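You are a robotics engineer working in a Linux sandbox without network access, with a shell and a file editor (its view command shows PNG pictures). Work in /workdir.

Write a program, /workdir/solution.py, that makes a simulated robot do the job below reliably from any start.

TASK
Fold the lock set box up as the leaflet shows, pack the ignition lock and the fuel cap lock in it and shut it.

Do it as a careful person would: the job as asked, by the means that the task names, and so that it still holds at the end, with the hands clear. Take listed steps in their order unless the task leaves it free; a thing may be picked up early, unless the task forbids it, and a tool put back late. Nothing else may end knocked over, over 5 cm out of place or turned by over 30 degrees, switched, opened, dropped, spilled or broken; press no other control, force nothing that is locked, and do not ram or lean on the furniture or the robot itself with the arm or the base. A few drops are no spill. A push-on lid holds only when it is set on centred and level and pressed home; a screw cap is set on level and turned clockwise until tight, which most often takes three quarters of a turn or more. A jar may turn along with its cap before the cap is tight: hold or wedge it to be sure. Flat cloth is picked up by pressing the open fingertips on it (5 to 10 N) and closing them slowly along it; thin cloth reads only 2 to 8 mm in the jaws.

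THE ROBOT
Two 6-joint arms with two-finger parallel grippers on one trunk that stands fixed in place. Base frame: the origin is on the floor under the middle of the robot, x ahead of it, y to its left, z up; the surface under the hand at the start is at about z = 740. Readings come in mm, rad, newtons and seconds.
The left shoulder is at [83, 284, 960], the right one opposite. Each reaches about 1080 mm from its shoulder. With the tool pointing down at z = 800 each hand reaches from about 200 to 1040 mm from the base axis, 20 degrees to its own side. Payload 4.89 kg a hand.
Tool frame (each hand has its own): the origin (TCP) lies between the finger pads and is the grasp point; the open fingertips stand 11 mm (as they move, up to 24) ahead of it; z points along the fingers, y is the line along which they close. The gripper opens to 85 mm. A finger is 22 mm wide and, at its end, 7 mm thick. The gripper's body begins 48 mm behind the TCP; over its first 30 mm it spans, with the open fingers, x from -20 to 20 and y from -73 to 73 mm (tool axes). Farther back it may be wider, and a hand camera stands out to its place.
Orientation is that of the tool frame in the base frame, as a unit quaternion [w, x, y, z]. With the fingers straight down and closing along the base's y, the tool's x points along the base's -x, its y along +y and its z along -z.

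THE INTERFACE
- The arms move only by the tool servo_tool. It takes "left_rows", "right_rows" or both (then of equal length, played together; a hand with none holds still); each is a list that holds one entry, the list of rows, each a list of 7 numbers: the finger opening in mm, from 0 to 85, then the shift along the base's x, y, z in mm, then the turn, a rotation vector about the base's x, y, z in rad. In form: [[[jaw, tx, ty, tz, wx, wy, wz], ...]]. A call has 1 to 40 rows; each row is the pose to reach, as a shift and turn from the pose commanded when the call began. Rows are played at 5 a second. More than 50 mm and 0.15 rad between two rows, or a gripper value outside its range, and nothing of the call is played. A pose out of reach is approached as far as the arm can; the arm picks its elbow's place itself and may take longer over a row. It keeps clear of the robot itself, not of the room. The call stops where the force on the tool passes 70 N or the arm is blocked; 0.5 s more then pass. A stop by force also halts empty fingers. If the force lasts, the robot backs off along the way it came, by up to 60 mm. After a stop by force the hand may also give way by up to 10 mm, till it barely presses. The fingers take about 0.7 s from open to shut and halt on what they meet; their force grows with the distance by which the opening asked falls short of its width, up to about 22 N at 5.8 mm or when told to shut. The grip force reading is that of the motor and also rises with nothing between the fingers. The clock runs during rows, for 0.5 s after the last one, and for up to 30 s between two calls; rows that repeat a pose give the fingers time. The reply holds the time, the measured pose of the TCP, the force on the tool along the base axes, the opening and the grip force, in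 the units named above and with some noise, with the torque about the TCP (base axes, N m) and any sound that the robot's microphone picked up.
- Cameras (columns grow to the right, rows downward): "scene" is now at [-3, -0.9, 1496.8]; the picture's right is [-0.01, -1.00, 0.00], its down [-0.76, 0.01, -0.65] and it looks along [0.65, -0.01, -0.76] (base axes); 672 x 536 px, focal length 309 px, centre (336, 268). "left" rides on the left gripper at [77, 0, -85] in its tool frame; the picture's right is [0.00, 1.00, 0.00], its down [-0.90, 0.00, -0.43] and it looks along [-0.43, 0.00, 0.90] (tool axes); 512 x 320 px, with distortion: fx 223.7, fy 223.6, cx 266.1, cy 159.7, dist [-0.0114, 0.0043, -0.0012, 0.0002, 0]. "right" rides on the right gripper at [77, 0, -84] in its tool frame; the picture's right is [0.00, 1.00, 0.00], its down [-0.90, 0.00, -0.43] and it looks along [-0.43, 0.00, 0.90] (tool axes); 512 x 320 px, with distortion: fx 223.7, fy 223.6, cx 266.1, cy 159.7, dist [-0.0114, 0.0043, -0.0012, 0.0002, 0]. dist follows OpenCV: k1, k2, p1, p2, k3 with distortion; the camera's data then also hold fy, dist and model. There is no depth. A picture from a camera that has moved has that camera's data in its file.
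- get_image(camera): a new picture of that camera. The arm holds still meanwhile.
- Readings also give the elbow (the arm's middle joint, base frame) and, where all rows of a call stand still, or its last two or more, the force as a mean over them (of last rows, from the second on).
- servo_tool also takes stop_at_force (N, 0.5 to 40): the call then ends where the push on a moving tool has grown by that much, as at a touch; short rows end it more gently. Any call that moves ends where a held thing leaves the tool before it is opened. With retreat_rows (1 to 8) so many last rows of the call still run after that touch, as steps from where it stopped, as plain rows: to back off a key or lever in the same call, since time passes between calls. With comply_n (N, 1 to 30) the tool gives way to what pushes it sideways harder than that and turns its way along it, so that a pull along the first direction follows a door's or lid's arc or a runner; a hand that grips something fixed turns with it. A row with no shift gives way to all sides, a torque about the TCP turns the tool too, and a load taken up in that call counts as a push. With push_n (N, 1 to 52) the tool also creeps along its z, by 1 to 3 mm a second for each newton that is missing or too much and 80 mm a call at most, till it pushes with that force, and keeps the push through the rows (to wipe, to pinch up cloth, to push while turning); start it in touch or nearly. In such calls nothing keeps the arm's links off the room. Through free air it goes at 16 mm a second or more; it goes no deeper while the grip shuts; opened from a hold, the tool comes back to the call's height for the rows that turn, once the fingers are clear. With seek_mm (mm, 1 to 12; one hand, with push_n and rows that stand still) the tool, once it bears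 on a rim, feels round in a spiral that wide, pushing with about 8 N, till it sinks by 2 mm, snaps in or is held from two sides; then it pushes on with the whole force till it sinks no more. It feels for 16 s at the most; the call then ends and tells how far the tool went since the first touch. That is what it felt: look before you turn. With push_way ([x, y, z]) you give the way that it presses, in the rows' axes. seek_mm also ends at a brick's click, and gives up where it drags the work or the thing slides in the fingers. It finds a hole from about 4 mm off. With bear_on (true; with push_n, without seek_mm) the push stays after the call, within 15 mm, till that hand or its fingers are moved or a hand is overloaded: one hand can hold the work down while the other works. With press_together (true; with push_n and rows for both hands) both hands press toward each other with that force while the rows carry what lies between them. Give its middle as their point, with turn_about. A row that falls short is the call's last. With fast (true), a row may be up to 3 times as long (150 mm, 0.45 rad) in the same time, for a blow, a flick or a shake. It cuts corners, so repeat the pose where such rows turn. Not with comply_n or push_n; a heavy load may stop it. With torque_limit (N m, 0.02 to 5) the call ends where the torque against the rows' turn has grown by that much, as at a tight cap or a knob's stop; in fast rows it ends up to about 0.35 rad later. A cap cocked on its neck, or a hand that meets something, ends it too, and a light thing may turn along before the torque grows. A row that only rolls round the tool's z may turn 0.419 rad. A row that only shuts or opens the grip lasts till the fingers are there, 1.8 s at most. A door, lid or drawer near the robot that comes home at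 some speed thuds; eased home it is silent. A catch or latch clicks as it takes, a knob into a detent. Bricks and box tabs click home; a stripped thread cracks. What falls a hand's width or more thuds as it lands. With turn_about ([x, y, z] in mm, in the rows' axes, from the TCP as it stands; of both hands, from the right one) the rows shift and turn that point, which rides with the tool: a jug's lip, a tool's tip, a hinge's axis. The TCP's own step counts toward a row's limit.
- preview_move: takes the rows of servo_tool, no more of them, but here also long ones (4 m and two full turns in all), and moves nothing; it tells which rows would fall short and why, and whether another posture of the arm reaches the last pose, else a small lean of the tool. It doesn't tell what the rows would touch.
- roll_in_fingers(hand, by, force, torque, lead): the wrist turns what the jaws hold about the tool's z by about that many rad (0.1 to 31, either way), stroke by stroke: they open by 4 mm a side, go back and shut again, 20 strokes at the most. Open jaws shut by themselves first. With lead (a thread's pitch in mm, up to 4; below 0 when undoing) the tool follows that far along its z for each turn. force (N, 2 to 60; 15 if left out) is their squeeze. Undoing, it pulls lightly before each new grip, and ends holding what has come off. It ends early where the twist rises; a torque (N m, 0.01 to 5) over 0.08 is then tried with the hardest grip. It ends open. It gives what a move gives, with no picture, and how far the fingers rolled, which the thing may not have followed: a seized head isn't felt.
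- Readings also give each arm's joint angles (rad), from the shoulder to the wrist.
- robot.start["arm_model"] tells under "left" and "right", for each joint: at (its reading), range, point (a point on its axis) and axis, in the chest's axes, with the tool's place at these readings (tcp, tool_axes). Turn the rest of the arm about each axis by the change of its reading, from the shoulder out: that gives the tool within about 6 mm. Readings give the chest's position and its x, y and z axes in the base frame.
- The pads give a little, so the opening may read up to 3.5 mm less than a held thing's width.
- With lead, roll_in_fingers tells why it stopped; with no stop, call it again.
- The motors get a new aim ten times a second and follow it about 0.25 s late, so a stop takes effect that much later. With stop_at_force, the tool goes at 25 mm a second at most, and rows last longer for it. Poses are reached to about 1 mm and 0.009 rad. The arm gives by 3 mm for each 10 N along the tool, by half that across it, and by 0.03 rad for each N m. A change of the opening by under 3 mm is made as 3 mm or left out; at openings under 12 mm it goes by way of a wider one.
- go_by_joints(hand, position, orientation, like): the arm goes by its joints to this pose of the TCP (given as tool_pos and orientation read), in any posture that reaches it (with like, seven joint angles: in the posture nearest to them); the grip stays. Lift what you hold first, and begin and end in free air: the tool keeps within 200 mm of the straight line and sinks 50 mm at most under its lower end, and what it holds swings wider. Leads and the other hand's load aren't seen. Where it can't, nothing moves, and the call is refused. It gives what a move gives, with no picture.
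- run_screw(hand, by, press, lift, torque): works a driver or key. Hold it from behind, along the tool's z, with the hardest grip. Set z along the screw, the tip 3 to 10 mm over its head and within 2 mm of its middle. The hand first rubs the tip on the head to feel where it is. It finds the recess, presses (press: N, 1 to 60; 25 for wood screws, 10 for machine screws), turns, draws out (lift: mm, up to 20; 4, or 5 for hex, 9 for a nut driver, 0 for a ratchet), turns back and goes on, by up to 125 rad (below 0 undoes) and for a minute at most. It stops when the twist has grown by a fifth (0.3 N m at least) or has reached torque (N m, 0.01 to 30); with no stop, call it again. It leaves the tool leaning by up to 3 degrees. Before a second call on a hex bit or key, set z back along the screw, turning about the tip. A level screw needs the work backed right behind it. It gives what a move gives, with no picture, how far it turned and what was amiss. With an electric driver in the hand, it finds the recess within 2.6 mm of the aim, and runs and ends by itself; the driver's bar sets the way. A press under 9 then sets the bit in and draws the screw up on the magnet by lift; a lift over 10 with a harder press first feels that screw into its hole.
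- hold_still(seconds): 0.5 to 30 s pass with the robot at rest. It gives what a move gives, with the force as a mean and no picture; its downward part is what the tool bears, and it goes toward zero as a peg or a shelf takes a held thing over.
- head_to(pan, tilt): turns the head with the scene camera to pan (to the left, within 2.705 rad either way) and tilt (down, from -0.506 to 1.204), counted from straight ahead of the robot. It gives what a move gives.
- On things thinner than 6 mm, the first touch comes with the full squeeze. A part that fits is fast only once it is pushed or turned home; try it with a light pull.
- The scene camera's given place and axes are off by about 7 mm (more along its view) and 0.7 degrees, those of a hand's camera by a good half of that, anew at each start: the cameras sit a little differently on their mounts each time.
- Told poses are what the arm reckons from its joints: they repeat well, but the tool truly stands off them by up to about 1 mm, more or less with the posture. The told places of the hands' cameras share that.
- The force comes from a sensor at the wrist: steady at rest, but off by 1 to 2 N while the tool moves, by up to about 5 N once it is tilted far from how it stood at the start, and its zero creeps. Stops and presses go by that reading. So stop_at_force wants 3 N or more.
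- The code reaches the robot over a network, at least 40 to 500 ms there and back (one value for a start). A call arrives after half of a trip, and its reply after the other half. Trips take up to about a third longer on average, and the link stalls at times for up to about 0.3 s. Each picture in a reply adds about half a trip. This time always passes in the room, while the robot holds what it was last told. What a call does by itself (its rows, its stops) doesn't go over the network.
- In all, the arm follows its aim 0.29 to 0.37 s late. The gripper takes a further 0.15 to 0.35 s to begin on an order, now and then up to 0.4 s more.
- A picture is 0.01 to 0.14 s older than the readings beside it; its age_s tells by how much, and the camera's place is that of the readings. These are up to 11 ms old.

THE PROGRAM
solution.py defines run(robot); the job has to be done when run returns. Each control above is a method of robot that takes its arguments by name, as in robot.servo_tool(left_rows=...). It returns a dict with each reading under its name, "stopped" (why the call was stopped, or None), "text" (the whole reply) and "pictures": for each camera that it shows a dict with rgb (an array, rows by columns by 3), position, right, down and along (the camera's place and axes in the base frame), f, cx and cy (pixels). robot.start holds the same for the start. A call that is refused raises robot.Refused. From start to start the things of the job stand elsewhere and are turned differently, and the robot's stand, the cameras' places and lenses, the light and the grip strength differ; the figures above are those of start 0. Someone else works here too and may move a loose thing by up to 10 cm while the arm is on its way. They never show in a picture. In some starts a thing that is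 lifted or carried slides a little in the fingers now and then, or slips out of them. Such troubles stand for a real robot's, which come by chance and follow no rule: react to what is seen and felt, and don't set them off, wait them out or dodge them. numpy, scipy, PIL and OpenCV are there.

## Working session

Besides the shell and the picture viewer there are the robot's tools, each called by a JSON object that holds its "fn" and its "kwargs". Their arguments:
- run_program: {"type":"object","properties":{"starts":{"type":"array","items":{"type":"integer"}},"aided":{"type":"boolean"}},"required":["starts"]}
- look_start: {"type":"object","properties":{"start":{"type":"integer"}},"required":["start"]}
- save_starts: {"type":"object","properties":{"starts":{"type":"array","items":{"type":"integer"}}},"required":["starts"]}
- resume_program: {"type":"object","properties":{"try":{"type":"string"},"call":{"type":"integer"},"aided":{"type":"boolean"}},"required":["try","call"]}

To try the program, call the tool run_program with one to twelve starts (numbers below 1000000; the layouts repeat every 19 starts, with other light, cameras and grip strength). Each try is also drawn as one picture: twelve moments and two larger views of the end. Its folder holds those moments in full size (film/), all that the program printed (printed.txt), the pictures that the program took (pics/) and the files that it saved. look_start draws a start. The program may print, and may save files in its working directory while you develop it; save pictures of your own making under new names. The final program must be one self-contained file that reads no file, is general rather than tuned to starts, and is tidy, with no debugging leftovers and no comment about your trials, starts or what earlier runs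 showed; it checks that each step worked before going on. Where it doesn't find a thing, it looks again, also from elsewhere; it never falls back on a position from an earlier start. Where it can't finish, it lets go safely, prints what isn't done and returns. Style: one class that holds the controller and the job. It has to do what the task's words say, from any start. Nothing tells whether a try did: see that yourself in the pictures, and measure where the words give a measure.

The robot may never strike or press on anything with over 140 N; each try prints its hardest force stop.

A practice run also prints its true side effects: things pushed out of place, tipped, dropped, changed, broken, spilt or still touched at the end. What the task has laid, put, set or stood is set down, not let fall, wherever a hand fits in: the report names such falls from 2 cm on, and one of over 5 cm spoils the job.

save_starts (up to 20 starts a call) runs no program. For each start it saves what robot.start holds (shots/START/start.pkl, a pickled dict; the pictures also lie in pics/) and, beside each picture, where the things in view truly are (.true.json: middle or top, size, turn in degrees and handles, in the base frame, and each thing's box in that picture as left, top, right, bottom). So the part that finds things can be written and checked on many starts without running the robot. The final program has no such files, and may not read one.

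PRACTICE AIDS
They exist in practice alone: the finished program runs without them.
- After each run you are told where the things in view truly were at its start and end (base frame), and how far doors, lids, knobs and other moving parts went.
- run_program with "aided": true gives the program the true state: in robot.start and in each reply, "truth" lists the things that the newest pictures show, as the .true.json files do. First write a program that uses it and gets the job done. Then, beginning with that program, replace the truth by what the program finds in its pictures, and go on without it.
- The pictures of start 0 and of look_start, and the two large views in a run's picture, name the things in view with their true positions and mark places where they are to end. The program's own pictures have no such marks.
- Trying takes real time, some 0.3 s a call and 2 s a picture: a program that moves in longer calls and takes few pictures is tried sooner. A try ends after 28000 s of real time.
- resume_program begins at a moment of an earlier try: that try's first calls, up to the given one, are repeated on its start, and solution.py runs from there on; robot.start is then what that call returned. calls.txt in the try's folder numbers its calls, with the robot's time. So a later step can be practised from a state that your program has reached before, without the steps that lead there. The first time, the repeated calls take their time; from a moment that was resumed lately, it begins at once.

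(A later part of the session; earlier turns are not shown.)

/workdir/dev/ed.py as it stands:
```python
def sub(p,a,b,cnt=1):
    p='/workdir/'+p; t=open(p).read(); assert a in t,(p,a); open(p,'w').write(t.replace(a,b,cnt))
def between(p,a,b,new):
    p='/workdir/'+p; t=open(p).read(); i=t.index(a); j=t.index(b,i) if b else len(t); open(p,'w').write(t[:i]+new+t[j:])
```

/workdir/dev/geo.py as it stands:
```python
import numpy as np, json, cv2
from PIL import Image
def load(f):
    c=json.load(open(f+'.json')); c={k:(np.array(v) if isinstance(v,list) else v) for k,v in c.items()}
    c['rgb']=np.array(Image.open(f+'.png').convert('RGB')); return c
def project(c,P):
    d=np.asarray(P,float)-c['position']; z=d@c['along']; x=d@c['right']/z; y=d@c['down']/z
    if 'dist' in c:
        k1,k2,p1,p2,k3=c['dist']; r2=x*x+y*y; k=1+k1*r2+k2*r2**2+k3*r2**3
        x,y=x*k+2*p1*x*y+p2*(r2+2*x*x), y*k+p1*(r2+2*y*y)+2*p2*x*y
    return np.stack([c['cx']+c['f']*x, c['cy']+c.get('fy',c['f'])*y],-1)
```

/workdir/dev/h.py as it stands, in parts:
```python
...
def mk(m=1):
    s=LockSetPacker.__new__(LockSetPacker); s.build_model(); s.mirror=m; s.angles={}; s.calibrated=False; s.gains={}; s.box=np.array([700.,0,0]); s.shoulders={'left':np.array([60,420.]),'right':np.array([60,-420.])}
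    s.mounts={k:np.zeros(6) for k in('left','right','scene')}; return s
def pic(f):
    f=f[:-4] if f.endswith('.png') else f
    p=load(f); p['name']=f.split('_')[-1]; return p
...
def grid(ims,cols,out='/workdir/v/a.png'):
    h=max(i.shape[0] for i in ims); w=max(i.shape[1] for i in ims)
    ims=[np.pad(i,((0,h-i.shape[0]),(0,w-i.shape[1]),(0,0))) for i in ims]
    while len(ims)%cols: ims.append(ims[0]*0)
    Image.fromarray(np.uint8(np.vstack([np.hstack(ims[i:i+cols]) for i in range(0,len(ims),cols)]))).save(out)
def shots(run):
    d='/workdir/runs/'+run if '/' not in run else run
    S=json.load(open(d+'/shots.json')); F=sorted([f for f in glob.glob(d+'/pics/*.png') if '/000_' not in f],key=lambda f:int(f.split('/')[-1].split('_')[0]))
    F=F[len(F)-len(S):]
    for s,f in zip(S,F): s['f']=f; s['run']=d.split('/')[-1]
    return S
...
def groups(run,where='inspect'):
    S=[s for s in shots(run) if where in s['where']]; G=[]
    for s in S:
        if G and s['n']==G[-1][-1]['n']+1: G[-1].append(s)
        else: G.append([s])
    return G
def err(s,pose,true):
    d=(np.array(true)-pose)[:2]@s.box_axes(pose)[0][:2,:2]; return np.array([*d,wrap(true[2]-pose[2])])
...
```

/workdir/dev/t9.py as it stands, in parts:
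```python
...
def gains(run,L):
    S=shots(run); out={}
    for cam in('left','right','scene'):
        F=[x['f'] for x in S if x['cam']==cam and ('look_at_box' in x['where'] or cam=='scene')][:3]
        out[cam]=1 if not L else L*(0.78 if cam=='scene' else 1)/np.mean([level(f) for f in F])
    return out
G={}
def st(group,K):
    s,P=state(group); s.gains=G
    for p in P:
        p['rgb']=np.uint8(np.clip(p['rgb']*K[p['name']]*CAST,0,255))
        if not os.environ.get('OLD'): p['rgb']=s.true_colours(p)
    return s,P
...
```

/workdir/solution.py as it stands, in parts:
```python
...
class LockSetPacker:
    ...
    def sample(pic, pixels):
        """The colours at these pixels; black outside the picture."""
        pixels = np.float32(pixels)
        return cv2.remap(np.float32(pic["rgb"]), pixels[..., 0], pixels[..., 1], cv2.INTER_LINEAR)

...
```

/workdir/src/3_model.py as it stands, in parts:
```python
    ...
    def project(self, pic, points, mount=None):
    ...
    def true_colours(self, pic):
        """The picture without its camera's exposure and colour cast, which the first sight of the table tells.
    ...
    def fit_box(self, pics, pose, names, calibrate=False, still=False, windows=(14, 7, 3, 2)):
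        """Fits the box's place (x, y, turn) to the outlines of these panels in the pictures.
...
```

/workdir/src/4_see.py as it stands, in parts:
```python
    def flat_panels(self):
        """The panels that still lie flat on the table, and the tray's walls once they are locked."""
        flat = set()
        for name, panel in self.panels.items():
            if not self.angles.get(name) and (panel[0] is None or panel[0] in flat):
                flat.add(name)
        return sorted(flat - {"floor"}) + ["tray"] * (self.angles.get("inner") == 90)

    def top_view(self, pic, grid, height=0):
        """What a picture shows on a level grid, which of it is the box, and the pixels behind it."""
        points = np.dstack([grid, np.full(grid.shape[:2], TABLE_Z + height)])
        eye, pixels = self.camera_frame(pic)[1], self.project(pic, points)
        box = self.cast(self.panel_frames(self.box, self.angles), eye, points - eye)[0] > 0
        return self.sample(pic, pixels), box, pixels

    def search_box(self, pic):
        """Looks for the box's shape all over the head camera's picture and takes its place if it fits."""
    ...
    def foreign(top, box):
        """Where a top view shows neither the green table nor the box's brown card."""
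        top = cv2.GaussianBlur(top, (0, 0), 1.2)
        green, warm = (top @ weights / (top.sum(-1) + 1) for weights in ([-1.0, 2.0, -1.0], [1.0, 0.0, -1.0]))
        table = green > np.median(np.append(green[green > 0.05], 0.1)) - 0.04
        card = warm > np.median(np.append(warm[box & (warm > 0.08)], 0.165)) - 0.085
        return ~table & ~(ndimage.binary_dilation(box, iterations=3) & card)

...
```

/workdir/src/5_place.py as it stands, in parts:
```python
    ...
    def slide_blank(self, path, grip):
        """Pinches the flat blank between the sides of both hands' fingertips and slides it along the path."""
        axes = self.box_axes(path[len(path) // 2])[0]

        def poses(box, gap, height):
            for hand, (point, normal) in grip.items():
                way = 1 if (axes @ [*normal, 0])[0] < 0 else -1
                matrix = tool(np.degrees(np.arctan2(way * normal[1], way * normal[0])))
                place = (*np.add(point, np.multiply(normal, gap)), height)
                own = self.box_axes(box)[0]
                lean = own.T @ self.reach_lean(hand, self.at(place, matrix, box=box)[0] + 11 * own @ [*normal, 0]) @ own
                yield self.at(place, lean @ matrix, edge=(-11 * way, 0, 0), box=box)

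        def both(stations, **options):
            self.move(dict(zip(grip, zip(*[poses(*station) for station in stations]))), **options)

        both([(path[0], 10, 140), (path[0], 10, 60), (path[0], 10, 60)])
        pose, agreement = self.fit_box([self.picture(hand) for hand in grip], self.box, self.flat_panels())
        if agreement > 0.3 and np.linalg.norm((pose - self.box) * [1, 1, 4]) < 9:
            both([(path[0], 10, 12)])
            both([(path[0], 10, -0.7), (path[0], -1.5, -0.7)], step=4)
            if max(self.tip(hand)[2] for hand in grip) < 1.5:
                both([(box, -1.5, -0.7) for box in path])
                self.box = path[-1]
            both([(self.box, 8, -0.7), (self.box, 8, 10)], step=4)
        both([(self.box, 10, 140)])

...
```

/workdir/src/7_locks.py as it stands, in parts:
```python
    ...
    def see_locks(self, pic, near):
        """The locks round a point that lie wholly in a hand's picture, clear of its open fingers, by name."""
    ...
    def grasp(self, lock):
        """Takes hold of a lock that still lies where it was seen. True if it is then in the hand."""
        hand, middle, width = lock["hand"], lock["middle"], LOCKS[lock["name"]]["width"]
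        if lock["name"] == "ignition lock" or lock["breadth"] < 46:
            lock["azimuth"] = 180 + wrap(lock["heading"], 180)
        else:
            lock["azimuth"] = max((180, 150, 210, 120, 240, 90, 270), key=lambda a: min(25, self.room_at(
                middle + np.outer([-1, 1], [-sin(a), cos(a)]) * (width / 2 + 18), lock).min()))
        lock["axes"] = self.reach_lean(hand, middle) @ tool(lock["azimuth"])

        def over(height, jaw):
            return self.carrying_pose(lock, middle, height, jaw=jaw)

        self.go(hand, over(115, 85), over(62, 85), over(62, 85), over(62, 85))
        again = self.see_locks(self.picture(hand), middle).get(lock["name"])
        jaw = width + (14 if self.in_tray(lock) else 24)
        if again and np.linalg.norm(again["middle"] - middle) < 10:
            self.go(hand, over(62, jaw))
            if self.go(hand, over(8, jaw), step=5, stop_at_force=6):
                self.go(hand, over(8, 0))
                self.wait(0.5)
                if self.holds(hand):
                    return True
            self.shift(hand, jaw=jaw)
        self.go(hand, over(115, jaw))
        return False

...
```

View /workdir/v/m.png

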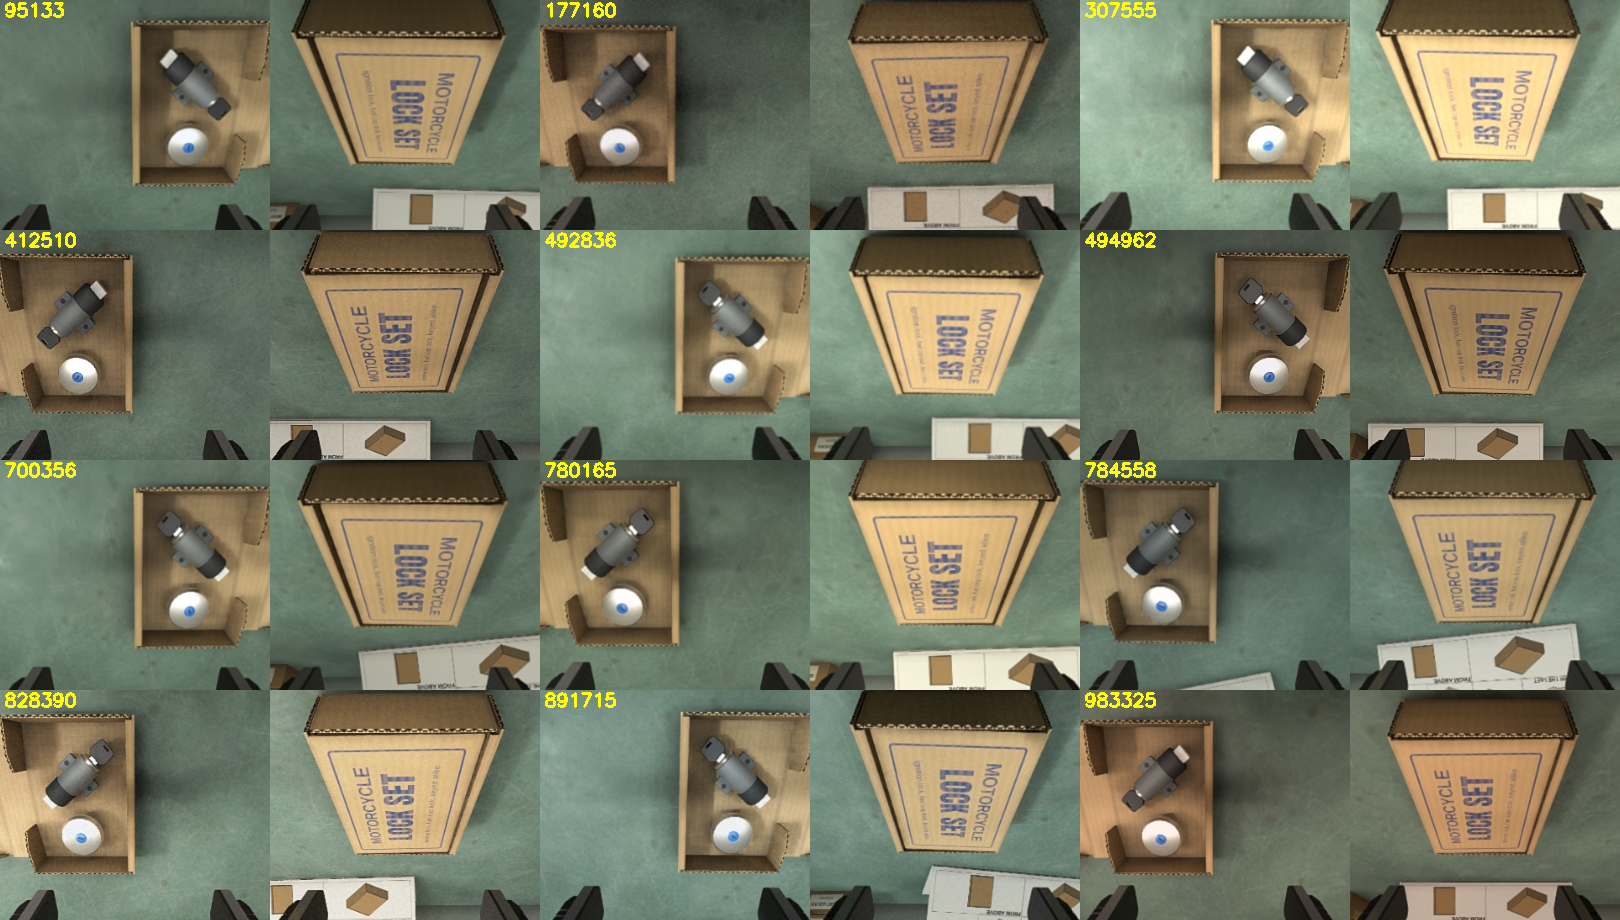

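```bash
cd /workdir && cat > /tmp/a.py <<'E'
exec(open('/workdir/dev/h.py').read())
d='/workdir/runs/059_start307555/pics/'
s=mk(); s.box=np.array([700,-41,20.]); s.table_edge=490
for f in ('003_scene','005_left','006_right'):
    p=pic(d+f); s.true_colours(p)
print(s.gains)
ims=[]; c=np.array([705,270.])
for n in ('017','019','029','031','113','115'):
    f=glob.glob(d+n+'*.png')[0]; p=pic(f); p['rgb']=s.true_colours(p)
    g=np.stack(np.meshgrid(*[np.arange(-190,190,1.25)]*2,indexing='ij'),-1)+c
    top,box,px=s.top_view(p,g,17)
    last_row=np.where(abs(px[...,0]-p['cx'])<58,275,182); clear=(top.max(-1)>0)&(px[...,1]<last_row)&(g[...,0]>s.table_edge+5)
    m=s.foreign(top,box); v=np.clip(top,0,255).copy(); v[m,0]=255; v[~clear]*=.4; v[box,2]+=60
    print(n,{k:(x['middle'],round(x['length']),round(x['breadth'])) for k,x in s.see_locks(p,c).items()})
    ims+=[np.clip(p['rgb'],0,255),np.clip(v,0,255)[::-1,::-1]]
grid(ims,4)
E
python3 /tmp/a.py
```

```text
Traceback (most recent call last):
  File "/tmp/a.py", line 5, in <module>
    p=pic(d+f); s.true_colours(p)
  File "<string>", line 12, in pic
  File "/workdir/dev/geo.py", line 4, in load
    c=json.load(open(f+'.json')); c={k:(np.array(v) if isinstance(v,list) else v) for k,v in c.items()}
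                ~~~~^^^^^^^^^^^
FileNotFoundError: [Errno 2] No such file or directory: '/workdir/runs/059_start307555/pics/006_right.json'
```

View /workdir/v/a.png

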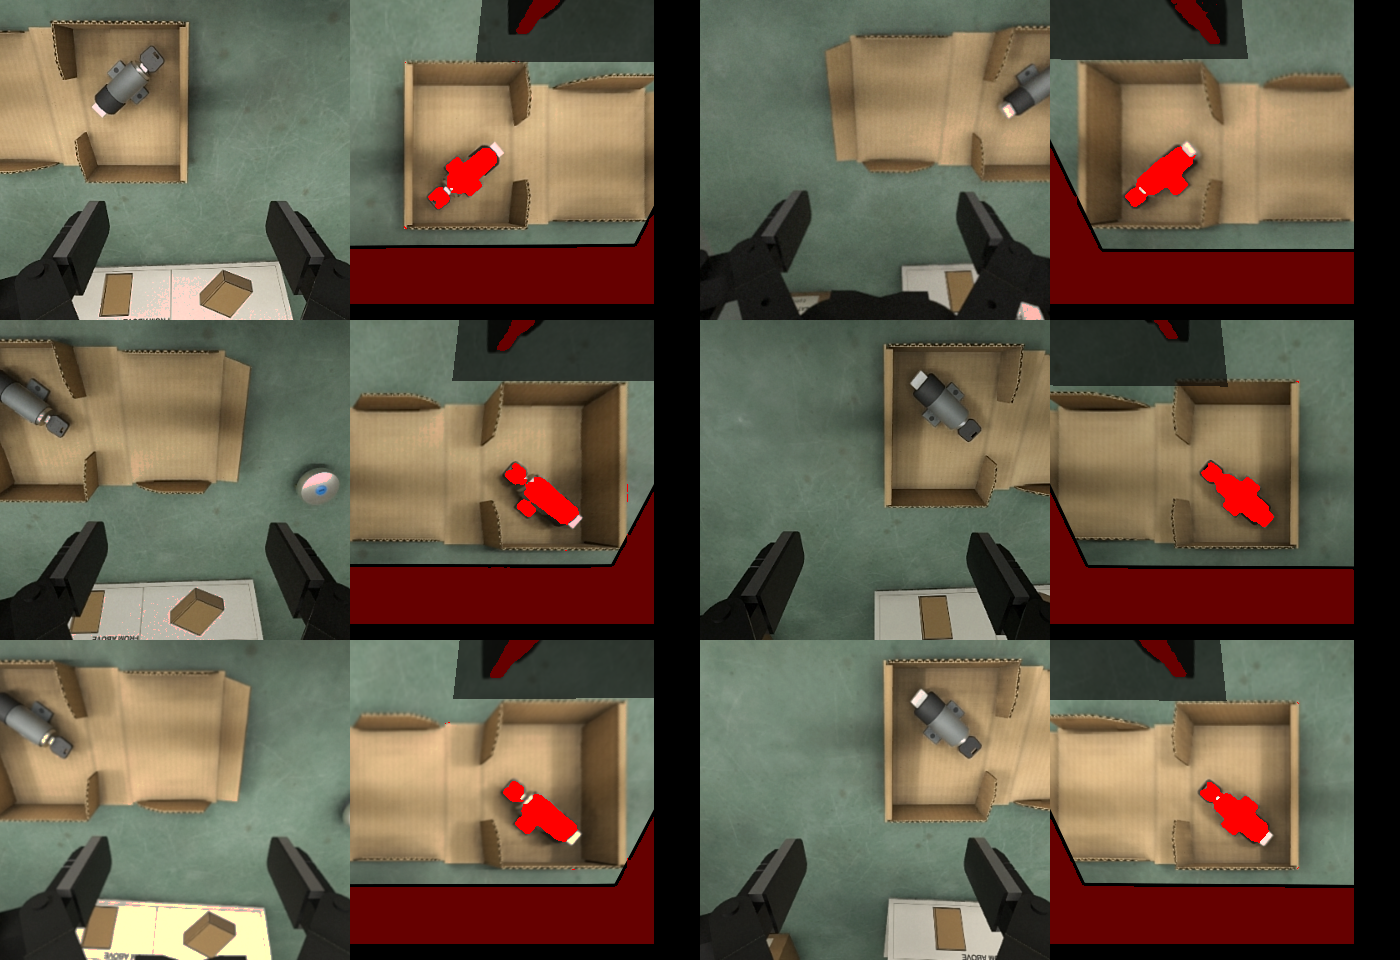

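```bash
cd /workdir && ls runs/059_start307555/pics/*.png | head -30 | xargs -n1 basename | tr '\n' ' '; cat > /tmp/a.py <<'E'
exec(open('/workdir/dev/h.py').read())
d='/workdir/runs/059_start307555/pics/'
F=sorted(f for f in glob.glob(d+'*.png') if '/000_' not in f)
s=mk(); s.table_edge=490
def P(f):
    p=pic(f); p['rgb']=s.true_colours(p); return p
ims=[]; c=np.array([705,270.])
for k in range(9):
    scene,l,r,ex,gr=[P(f) for f in F[5*k:5*k+5]]
    s.search_box(scene); pose=s.fit_box([l,r],s.box,s.flat_panels(),windows=(40,20,10))[0]
    s.box,ag=s.fit_box([l,r],pose,s.flat_panels(),True,windows=(8,4,2))
    print(k,s.box,round(ag,2),s.mounts['left'],[{k:(x['middle'],round(x['length']),round(x['breadth'])) for k,x in s.see_locks(p,c).items()} for p in(ex,gr)])
    if k in(0,8):
      for p in(ex,gr):
        g=np.stack(np.meshgrid(*[np.arange(-190,190,1.25)]*2,indexing='ij'),-1)+c
        top,box,px=s.top_view(p,g,17)
        last_row=np.where(abs(px[...,0]-p['cx'])<58,275,182); clear=(top.max(-1)>0)&(px[...,1]<last_row)&(g[...,0]>s.table_edge+5)
        m=s.foreign(top,box); v=np.clip(top,0,255).copy(); v[m,0]=255; v[~clear]*=.4; v[box,2]+=60
        ims+=[np.clip(p['rgb'],0,255),np.clip(v,0,255)[::-1,::-1]]
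grid(ims,4)
E
python3 /tmp/a.py
```

```text
000_left.png 000_right.png 000_scene.png 003_scene.png 005_left.png 007_right.png 022_left.png 024_left.png 029_scene.png 031_left.png 033_right.png 037_left.png 039_left.png 044_scene.png 046_left.png 048_right.png 052_left.png 054_left.png 059_scene.png 061_left.png 063_right.png 067_left.png 069_left.png 074_scene.png 076_left.png 077_right.png 081_left.png 083_left.png 088_scene.png 090_left.png 0 [697.97 -44.39  19.49] 0.94 [-1.18 -1.62 -0.86  0.18 -0.36  0.21] [{'fuel cap lock': (array([704.41, 265.76]), 57, 54)}, {'fuel cap lock': (array([711.54, 273.05]), 58, 55)}]
1 [697.68 -44.46  19.46] 0.93 [-1.2  -1.82 -1.3   0.19 -0.33  0.26] [{'fuel cap lock': (array([703.88, 266.07]), 58, 54)}, {'fuel cap lock': (array([711.3 , 273.32]), 58, 56)}]
2 [698.21 -44.58  19.52] 0.92 [-1.4  -1.69 -0.96  0.17 -0.32  0.21] [{'fuel cap lock': (array([704.03, 265.84]), 57, 54)}, {'fuel cap lock': (array([711.52, 273.44]), 58, 55)}]
3 [698.28 -44.23  19.5 ] 0.92 [-1.17 -1.48 -1.04  0.17 -0.3   0.24] [{'fuel cap lock': (array([704.46, 266.15]), 57, 54)}, {'fuel cap lock': (array([711.54, 273.47]), 58, 55)}]
4 [697.82 -44.44  19.46] 0.92 [-1.23 -1.64 -1.32  0.2  -0.33  0.26] [{'fuel cap lock': (array([704.22, 265.9 ]), 57, 54)}, {'fuel cap lock': (array([711.73, 273.53]), 58, 56)}]
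5 [697.71 -44.33  19.49] 0.92 [-1.27 -1.69 -1.06  0.21 -0.32  0.23] [{'fuel cap lock': (array([703.95, 265.77]), 57, 54)}, {'fuel cap lock': (array([711.51, 272.95]), 58, 55)}]
6 [697.69 -44.58  19.5 ] 0.92 [-1.37 -1.9  -1.3   0.2  -0.32  0.23] [{'fuel cap lock': (array([703.67, 265.52]), 57, 54)}, {'fuel cap lock': (array([711.39, 273.14]), 58, 56)}]
7 [697.87 -44.44  19.48] 0.92 [-1.33 -1.8  -1.35  0.19 -0.32  0.25] [{'fuel cap lock': (array([703.71, 265.7 ]), 57, 54)}, {'fuel cap lock': (array([711.43, 273.36]), 58, 56)}]
8 [697.83 -44.53  19.51] 0.93 [-1.32 -1.78 -0.96  0.2  -0.32  0.22] [{'fuel cap lock': (array([704.09, 266.03]), 57, 54)}, {'fuel cap lock': (array([711.45, 272.76]), 58, 55)}]
```

View /workdir/v/a.png

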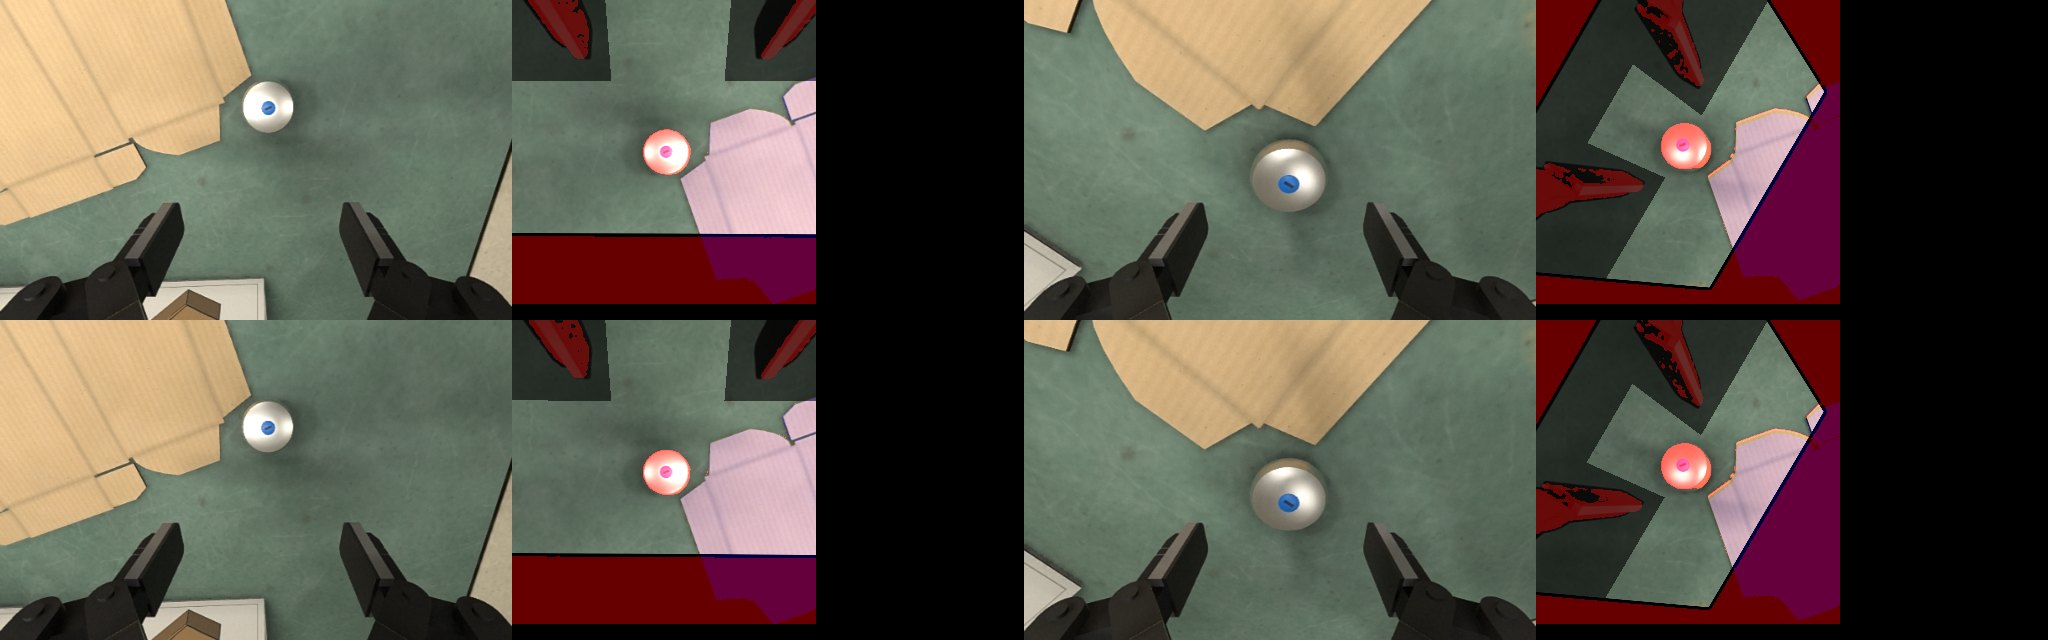

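```bash
cd /workdir && cat > dev/t11.py <<'E'
exec(open('/workdir/dev/t9.py').read().split("if __name__")[0])
R=[]
for run in sum([sorted(glob.glob('/workdir/runs/'+a)) for a in sys.argv[1:]],[]):
    if not os.path.exists(run+'/shots.json'): continue
    try: S=shots(run); K=gains(run,0)
    except Exception as e: continue
    G.clear(); prev=None
    for sh in S:
        w=' '.join(sh['where'])
        try:
            if sh['cam'] not in G: st([sh],K)
        except Exception as e: break
        if 'grasp' in w and prev and 'examine' in prev['where']:
            s,(p,)=st([sh],K); s0,(p0,)=st([prev],K)
            cc=[(np.linalg.norm(s0.project(p0,np.array(t['centre']))-[266,110]),k) for k,t in prev['locks'].items()]
            if cc and min(cc)[1] in sh['locks']:
                k=min(cc)[1]; c0=np.array(prev['locks'][k]['centre'][:2]); c=np.array(sh['locks'][k]['centre'][:2])
                a,b=s0.see_locks(p0,c0).get(k),s.see_locks(p,c).get(k); ax=np.array(sh['tool'][1])[:2,:2]
                mv=np.linalg.norm(c-c0)
                if mv>3: print('moved',run[-14:],k,round(mv))
                elif a and b: R.append([k[0]=='f','park' in w,*((a['middle']-c0)@ax),*((b['middle']-c)@ax)])
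        prev=sh
R=np.array(R,float)
for f in(0,1):
  for pk in(0,1):
    r=R[(R[:,0]==f)&(R[:,1]==pk)]; 
    if not len(r): continue
    a,b=r[:,2:4],r[:,4:6]
    print(['ign','cap'][f],['pack','park'][pk],len(r))
    for n,e in(('far',a),('near',b),('mean',(a+b)/2)): print('   ',n,'mean',e.mean(0),'sd',e.std(0),'max',abs(e).max(0))
    print('    diff',np.percentile(np.linalg.norm(a-b,axis=1),[50,90,100]))
E
python3 dev/t11.py '03[0-9]*' '04*' '05*'
```

```text
moved uns/035_start5 ignition lock 92
moved uns/035_start7 fuel cap lock 63
moved uns/035_start8 fuel cap lock 70
moved ns/036_start11 ignition lock 83
moved ns/036_start14 ignition lock 88
moved /049_start1909 fuel cap lock 55
ign pack 37
    far mean [-0.12  0.83] sd [1.91 1.17] max [5.64 2.55]
    near mean [-2.4   0.41] sd [2.25 1.15] max [6.54 3.37]
    mean mean [-1.26  0.62] sd [2.02 1.05] max [5.81 2.89]
    diff [2.54 3.39 6.01]
ign park 8
    far mean [-1.77  1.02] sd [1.93 1.27] max [4.62 3.12]
    near mean [-3.99  0.24] sd [1.91 2.13] max [7.23 4.13]
    mean mean [-2.88  0.63] sd [1.79 1.56] max [5.93 2.69]
    diff [2.81 4.14 4.63]
cap pack 35
    far mean [-0.59 -0.16] sd [1.34 1.38] max [5.02 3.54]
    near mean [-5.54  0.21] sd [1.12 1.34] max [7.49 2.61]
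    mean mean [-3.06  0.03] sd [1.04 1.32] max [5.22 3.07]
    diff [5.37 6.1  6.59]
cap park 12
    far mean [-0.29 -0.43] sd [1.99 1.84] max [3.88 3.85]
    near mean [-6.03 -0.38] sd [2.15 1.72] max [9.24 3.69]
    mean mean [-3.16 -0.4 ] sd [1.99 1.42] max [6.1  3.47]
    diff [5.83 7.4  8.42]
```

```bash
cd /workdir && python3 - <<'E'
exec(open('dev/ed.py').read())
sub('src/7_locks.py','np.linalg.norm(again["middle"] - middle) < 10','np.linalg.norm(again["middle"] - middle) < 16')
E
cat > dev/t12.py <<'E'
exec(open('/workdir/dev/t9.py').read().split("if __name__")[0])
R=[]
for run in sum([sorted(glob.glob('/workdir/runs/'+a)) for a in sys.argv[1:]],[]):
    if not os.path.exists(run+'/shots.json'): continue
    try: S=shots(run); K=gains(run,0); G.clear(); [st([x],K) for x in S[:3]]
    except Exception as e: continue
    for g in groups(run,'slide_blank') or []:
        pass
    X=[x for x in S if any('slide_blank' in w for w in x['where'])]
    for g in zip(X[::2],X[1::2]):
        s,P=st(list(g),K); pose,ag=s.fit_box(P,s.box,s.flat_panels())
        R.append((np.linalg.norm((pose-s.box)*[1,1,4]),ag,run[-15:],g[0]['n'],None if g[0]['true'] is None else (err(s,s.box,g[0]['true']).round(1).tolist(),err(s,pose,g[0]['true']).round(1).tolist())))
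print(len(R),np.percentile([r[0] for r in R],[50,90,100]),np.percentile([r[1] for r in R],[0,10,50]))
for r in sorted(R,key=lambda r:-r[0])[:6]+sorted(R,key=lambda r:r[1])[:6]: print('%.1f %.2f'%r[:2],*r[2:])
E
python3 dev/t12.py '03[0-9]*' '04*' '05*'
# number of lay-out rounds in the unaided runs
python3 - <<'E'
import glob,re
for d in sorted(glob.glob('/workdir/runs/05[014689]*')):
    L=[l.split() for l in open(d+'/calls.txt')]
    heads=[float(l[1]) for l in L if len(l)>3 and l[3]=='head_to']
    gap=next((i for i in range(1,len(heads)) if heads[i]-heads[i-1]>250),len(heads))
    print(d.split('/')[-1][:3]+':'+d.split('start')[1],gap,len(heads)-gap,end=' | ')
E
```

```text
43 [2.49 5.51 7.42] [0.49 0.67 0.85]
7.4 0.96 s/049_start1901 36 ([2.3, 6.4, 0.2], [4.1, -0.8, 0.2])
6.9 0.90 s/049_start1907 16 ([-4.4, 1.5, -0.1], [-1.3, -4.7, -0.1])
6.9 0.74 runs/033_start3 33 ([-0.5, -3.3, -0.4], [3.6, 2.2, -0.5])
5.8 0.88 runs/035_start7 16 ([-2.9, 0.1, -0.1], [1.3, -3.9, 0.1])
5.8 0.71 runs/035_start3 36 ([-0.5, -3.1, -0.3], [3.3, 1.2, -0.4])
4.5 0.96 s/049_start1914 56 ([-1.3, -2.0, -0.0], [-1.2, 2.5, -0.1])
2.0 0.49 057_start828010 16 ([2.5, 4.1, 0.7], [2.6, 2.1, 0.8])
2.4 0.59 runs/035_start9 16 ([1.1, 3.7, 0.1], [1.1, 1.7, 0.4])
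2.8 0.65 s/049_start1916 36 ([-1.9, -0.1, -0.5], [0.6, 0.8, -0.3])
2.1 0.67 runs/032_start9 16 ([1.2, 3.4, 0.0], [1.1, 1.9, 0.4])
1.2 0.67 053_start155192 16 ([-0.9, 2.3, -0.3], [-0.8, 2.3, -0.0])
2.3 0.68 uns/036_start13 36 ([-1.4, -1.8, 0.2], [-1.4, -0.2, -0.2])
050:147771 2 2 | 050:190029 4 2 | 050:21112 3 3 | 050:285011 3 2 | 050:383850 3 2 | 050:44560 2 2 | 050:475015 3 3 | 050:596902 2 2 | 050:65670 4 3 | 050:684013 3 2 | 050:783446 2 4 | 050:950009 2 2 | 051:110230 3 2 | 051:128209 3 2 | 051:155192 2 3 | 051:225836 3 2 | 051:441219 3 2 | 051:493338 3 2 | 051:529629 2 2 | 051:669860 4 2 | 051:705279 3 2 | 051:763675 2 2 | 051:848528 2 3 | 051:98130 4 2 | 054:267920 3 2 | 054:274472 2 3 | 054:600619 4 2 | 054:601298 2 2 | 054:617813 2 2 | 054:630405 2 2 | 054:670351 3 2 | 054:675414 3 2 | 054:735021 3 2 | 054:769399 3 2 | 054:802498 4 3 | 054:822308 2 2 | 056:150909 3 2 | 056:155210 3 2 | 056:214556 2 3 | 056:269835 3 2 | 056:415780 3 2 | 056:531295 2 2 | 056:594073 2 2 | 056:708772 4 5 | 056:779431 3 2 | 056:828010 9 2 | 056:901460 2 5 | 056:90148 3 2 | 058:225836 3 2 | 058:828010 2 2 | 059:177160 2 2 | 059:307555 11 3 | 059:412510 3 3 | 059:492836 4 2 | 059:494962 3 2 | 059:700356 3 2 | 059:780165 3 3 | 059:784558 4 4 | 059:828390 2 3 | 059:891715 2 2 | 059:95133 2 2 | 059:983325 3 2 | 
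```

```bash
cd /workdir && python3 - <<'E'
exec(open('dev/ed.py').read())
sub('src/5_place.py','np.linalg.norm((pose - self.box) * [1, 1, 4]) < 9','np.linalg.norm((pose - self.box) * [1, 1, 4]) < 15')
E
./mk final && diff dev/final_v5.py solution.py; cp solution.py dev/final_v6.py; python3 -c "
import random,glob
used={int(d.split('start')[1]) for d in glob.glob('runs/*start*')}
last={int(d.split('start')[1])%19 for d in glob.glob('runs/059*')}
random.seed(6161); miss=[l for l in range(19) if l not in last]; lay=miss+random.sample(sorted(last),12-len(miss))
o=[19*random.randrange(200,52000)+l for l in lay]; print(o,[n%19 for n in o],set(o)&used)"
```

```text
1319 solution.py
753c753
<         if agreement > 0.3 and np.linalg.norm((pose - self.box) * [1, 1, 4]) < 9:
---
>         if agreement > 0.3 and np.linalg.norm((pose - self.box) * [1, 1, 4]) < 15:
1078c1078
<         if again and np.linalg.norm(again["middle"] - middle) < 10:
---
>         if again and np.linalg.norm(again["middle"] - middle) < 16:
[734372, 440615, 178399, 643427, 962743, 565968, 351916, 414048, 522165, 192366, 217638, 92225] [3, 5, 8, 11, 13, 15, 17, 0, 7, 10, 12, 18] set()
```

{"fn": "run_program", "kwargs": {"starts": [307555]}}

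```text
start 307555: the program ran to its end; ended at 710 s after 306 calls; force stops 0; side effects: none; picture: runs/060_start307555/film.png
truly, at the start (base frame, mm): lock set box middle [700.0, -41.0, 741.0], turned 20.0 degrees; ignition lock middle [820.0, -387.0, 757.0], turned -136.0 degrees; lock set box inside top [699.0, -40.0, 743.0], turned 20.0 degrees; fuel cap lock middle [705.0, 270.0, 756.0], turned 114.0 degrees; lock set box lid flap middle [612.0, 208.0, 741.0], turned to 0.0 degrees (shut 90.0, open 0.0); lock set box lid middle [639.0, 130.0, 741.0], turned to -0.0 degrees (shut 90.0, open 0.0); lock set box left lid wing middle [539.0, 97.0, 741.0], turned to 0.0 degrees (shut 90.0, open 0.0); lock set box back wall middle [669.0, 47.0, 741.0], turned to -0.0 degrees (shut 90.0, open 0.0); lock set box right lid wing middle [737.0, 167.0, 741.0], turned to 0.0 degrees (shut 90.0, open 0.0); lock set box left back ear middle [560.0, 8.0, 741.0], turned to 0.0 degrees (shut 90.0, open 0.0); lock set box right back ear middle [778.0, 85.0, 741.0], turned to 0.0 degrees (shut 90.0, open 0.0); lock set box left front ear middle [623.0, -169.0, 741.0], turned to -0.0 degrees (shut 90.0, open 0.0); lock set box left side middle [591.0, -80.0, 741.0], turned to 0.0 degrees (shut 90.0, open 0.0); lock set box right side middle [809.0, -3.0, 741.0], turned to 0.0 degrees (shut 90.0, open 0.0); lock set box front wall middle [731.0, -129.0, 741.0], turned to -0.0 degrees (shut 90.0, open 0.0); lock set box wall top middle [740.0, -155.0, 741.0], turned to -0.0 degrees (shut 90.0, open 0.0)
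truly, at the end (base frame, mm): lock set box middle [663.0, -68.0, 741.0], turned 0.0 degrees; ignition lock middle [633.0, -62.0, 760.0], turned -130.0 degrees; lock set box inside top [663.0, -66.0, 743.0], turned 0.0 degrees; fuel cap lock middle [710.0, -65.0, 759.0], turned 114.0 degrees
truly, parts that move: lock set box lid flap turns from 90 (shut) to 0 (open) degrees: 0 at the start, 0 to 109.9 on the way, 85.9 at the end; lock set box lid turns from 90 (shut) to 0 (open) degrees: -0 at the start, -0.2 to 93.8 on the way, 93.8 at the end; lock set box left lid wing turns from 90 (shut) to 0 (open) degrees: 0 at the start, 0 to 158.7 on the way, 94.7 at the end; lock set box back wall turns from 90 (shut) to 0 (open) degrees: -0 at the start, -1.2 to 90.5 on the way, 87.5 at the end; lock set box right lid wing turns from 90 (shut) to 0 (open) degrees: 0 at the start, 0 to 160.1 on the way, 95.5 at the end; lock set box left back ear turns from 90 (shut) to 0 (open) degrees: 0 at the start, -16.7 to 147.1 on the way, 89.4 at the end; lock set box right back ear turns from 90 (shut) to 0 (open) degrees: 0 at the start, -16.7 to 142.9 on the way, 89.4 at the end; lock set box left front ear turns from 90 (shut) to 0 (open) degrees: -0 at the start, -16.7 to 148.4 on the way, 89.6 at the end
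The ignition lock has slipped out of the fingers and has to be picked up again.
The box is folded, both locks are in it and its lid is shut.
```

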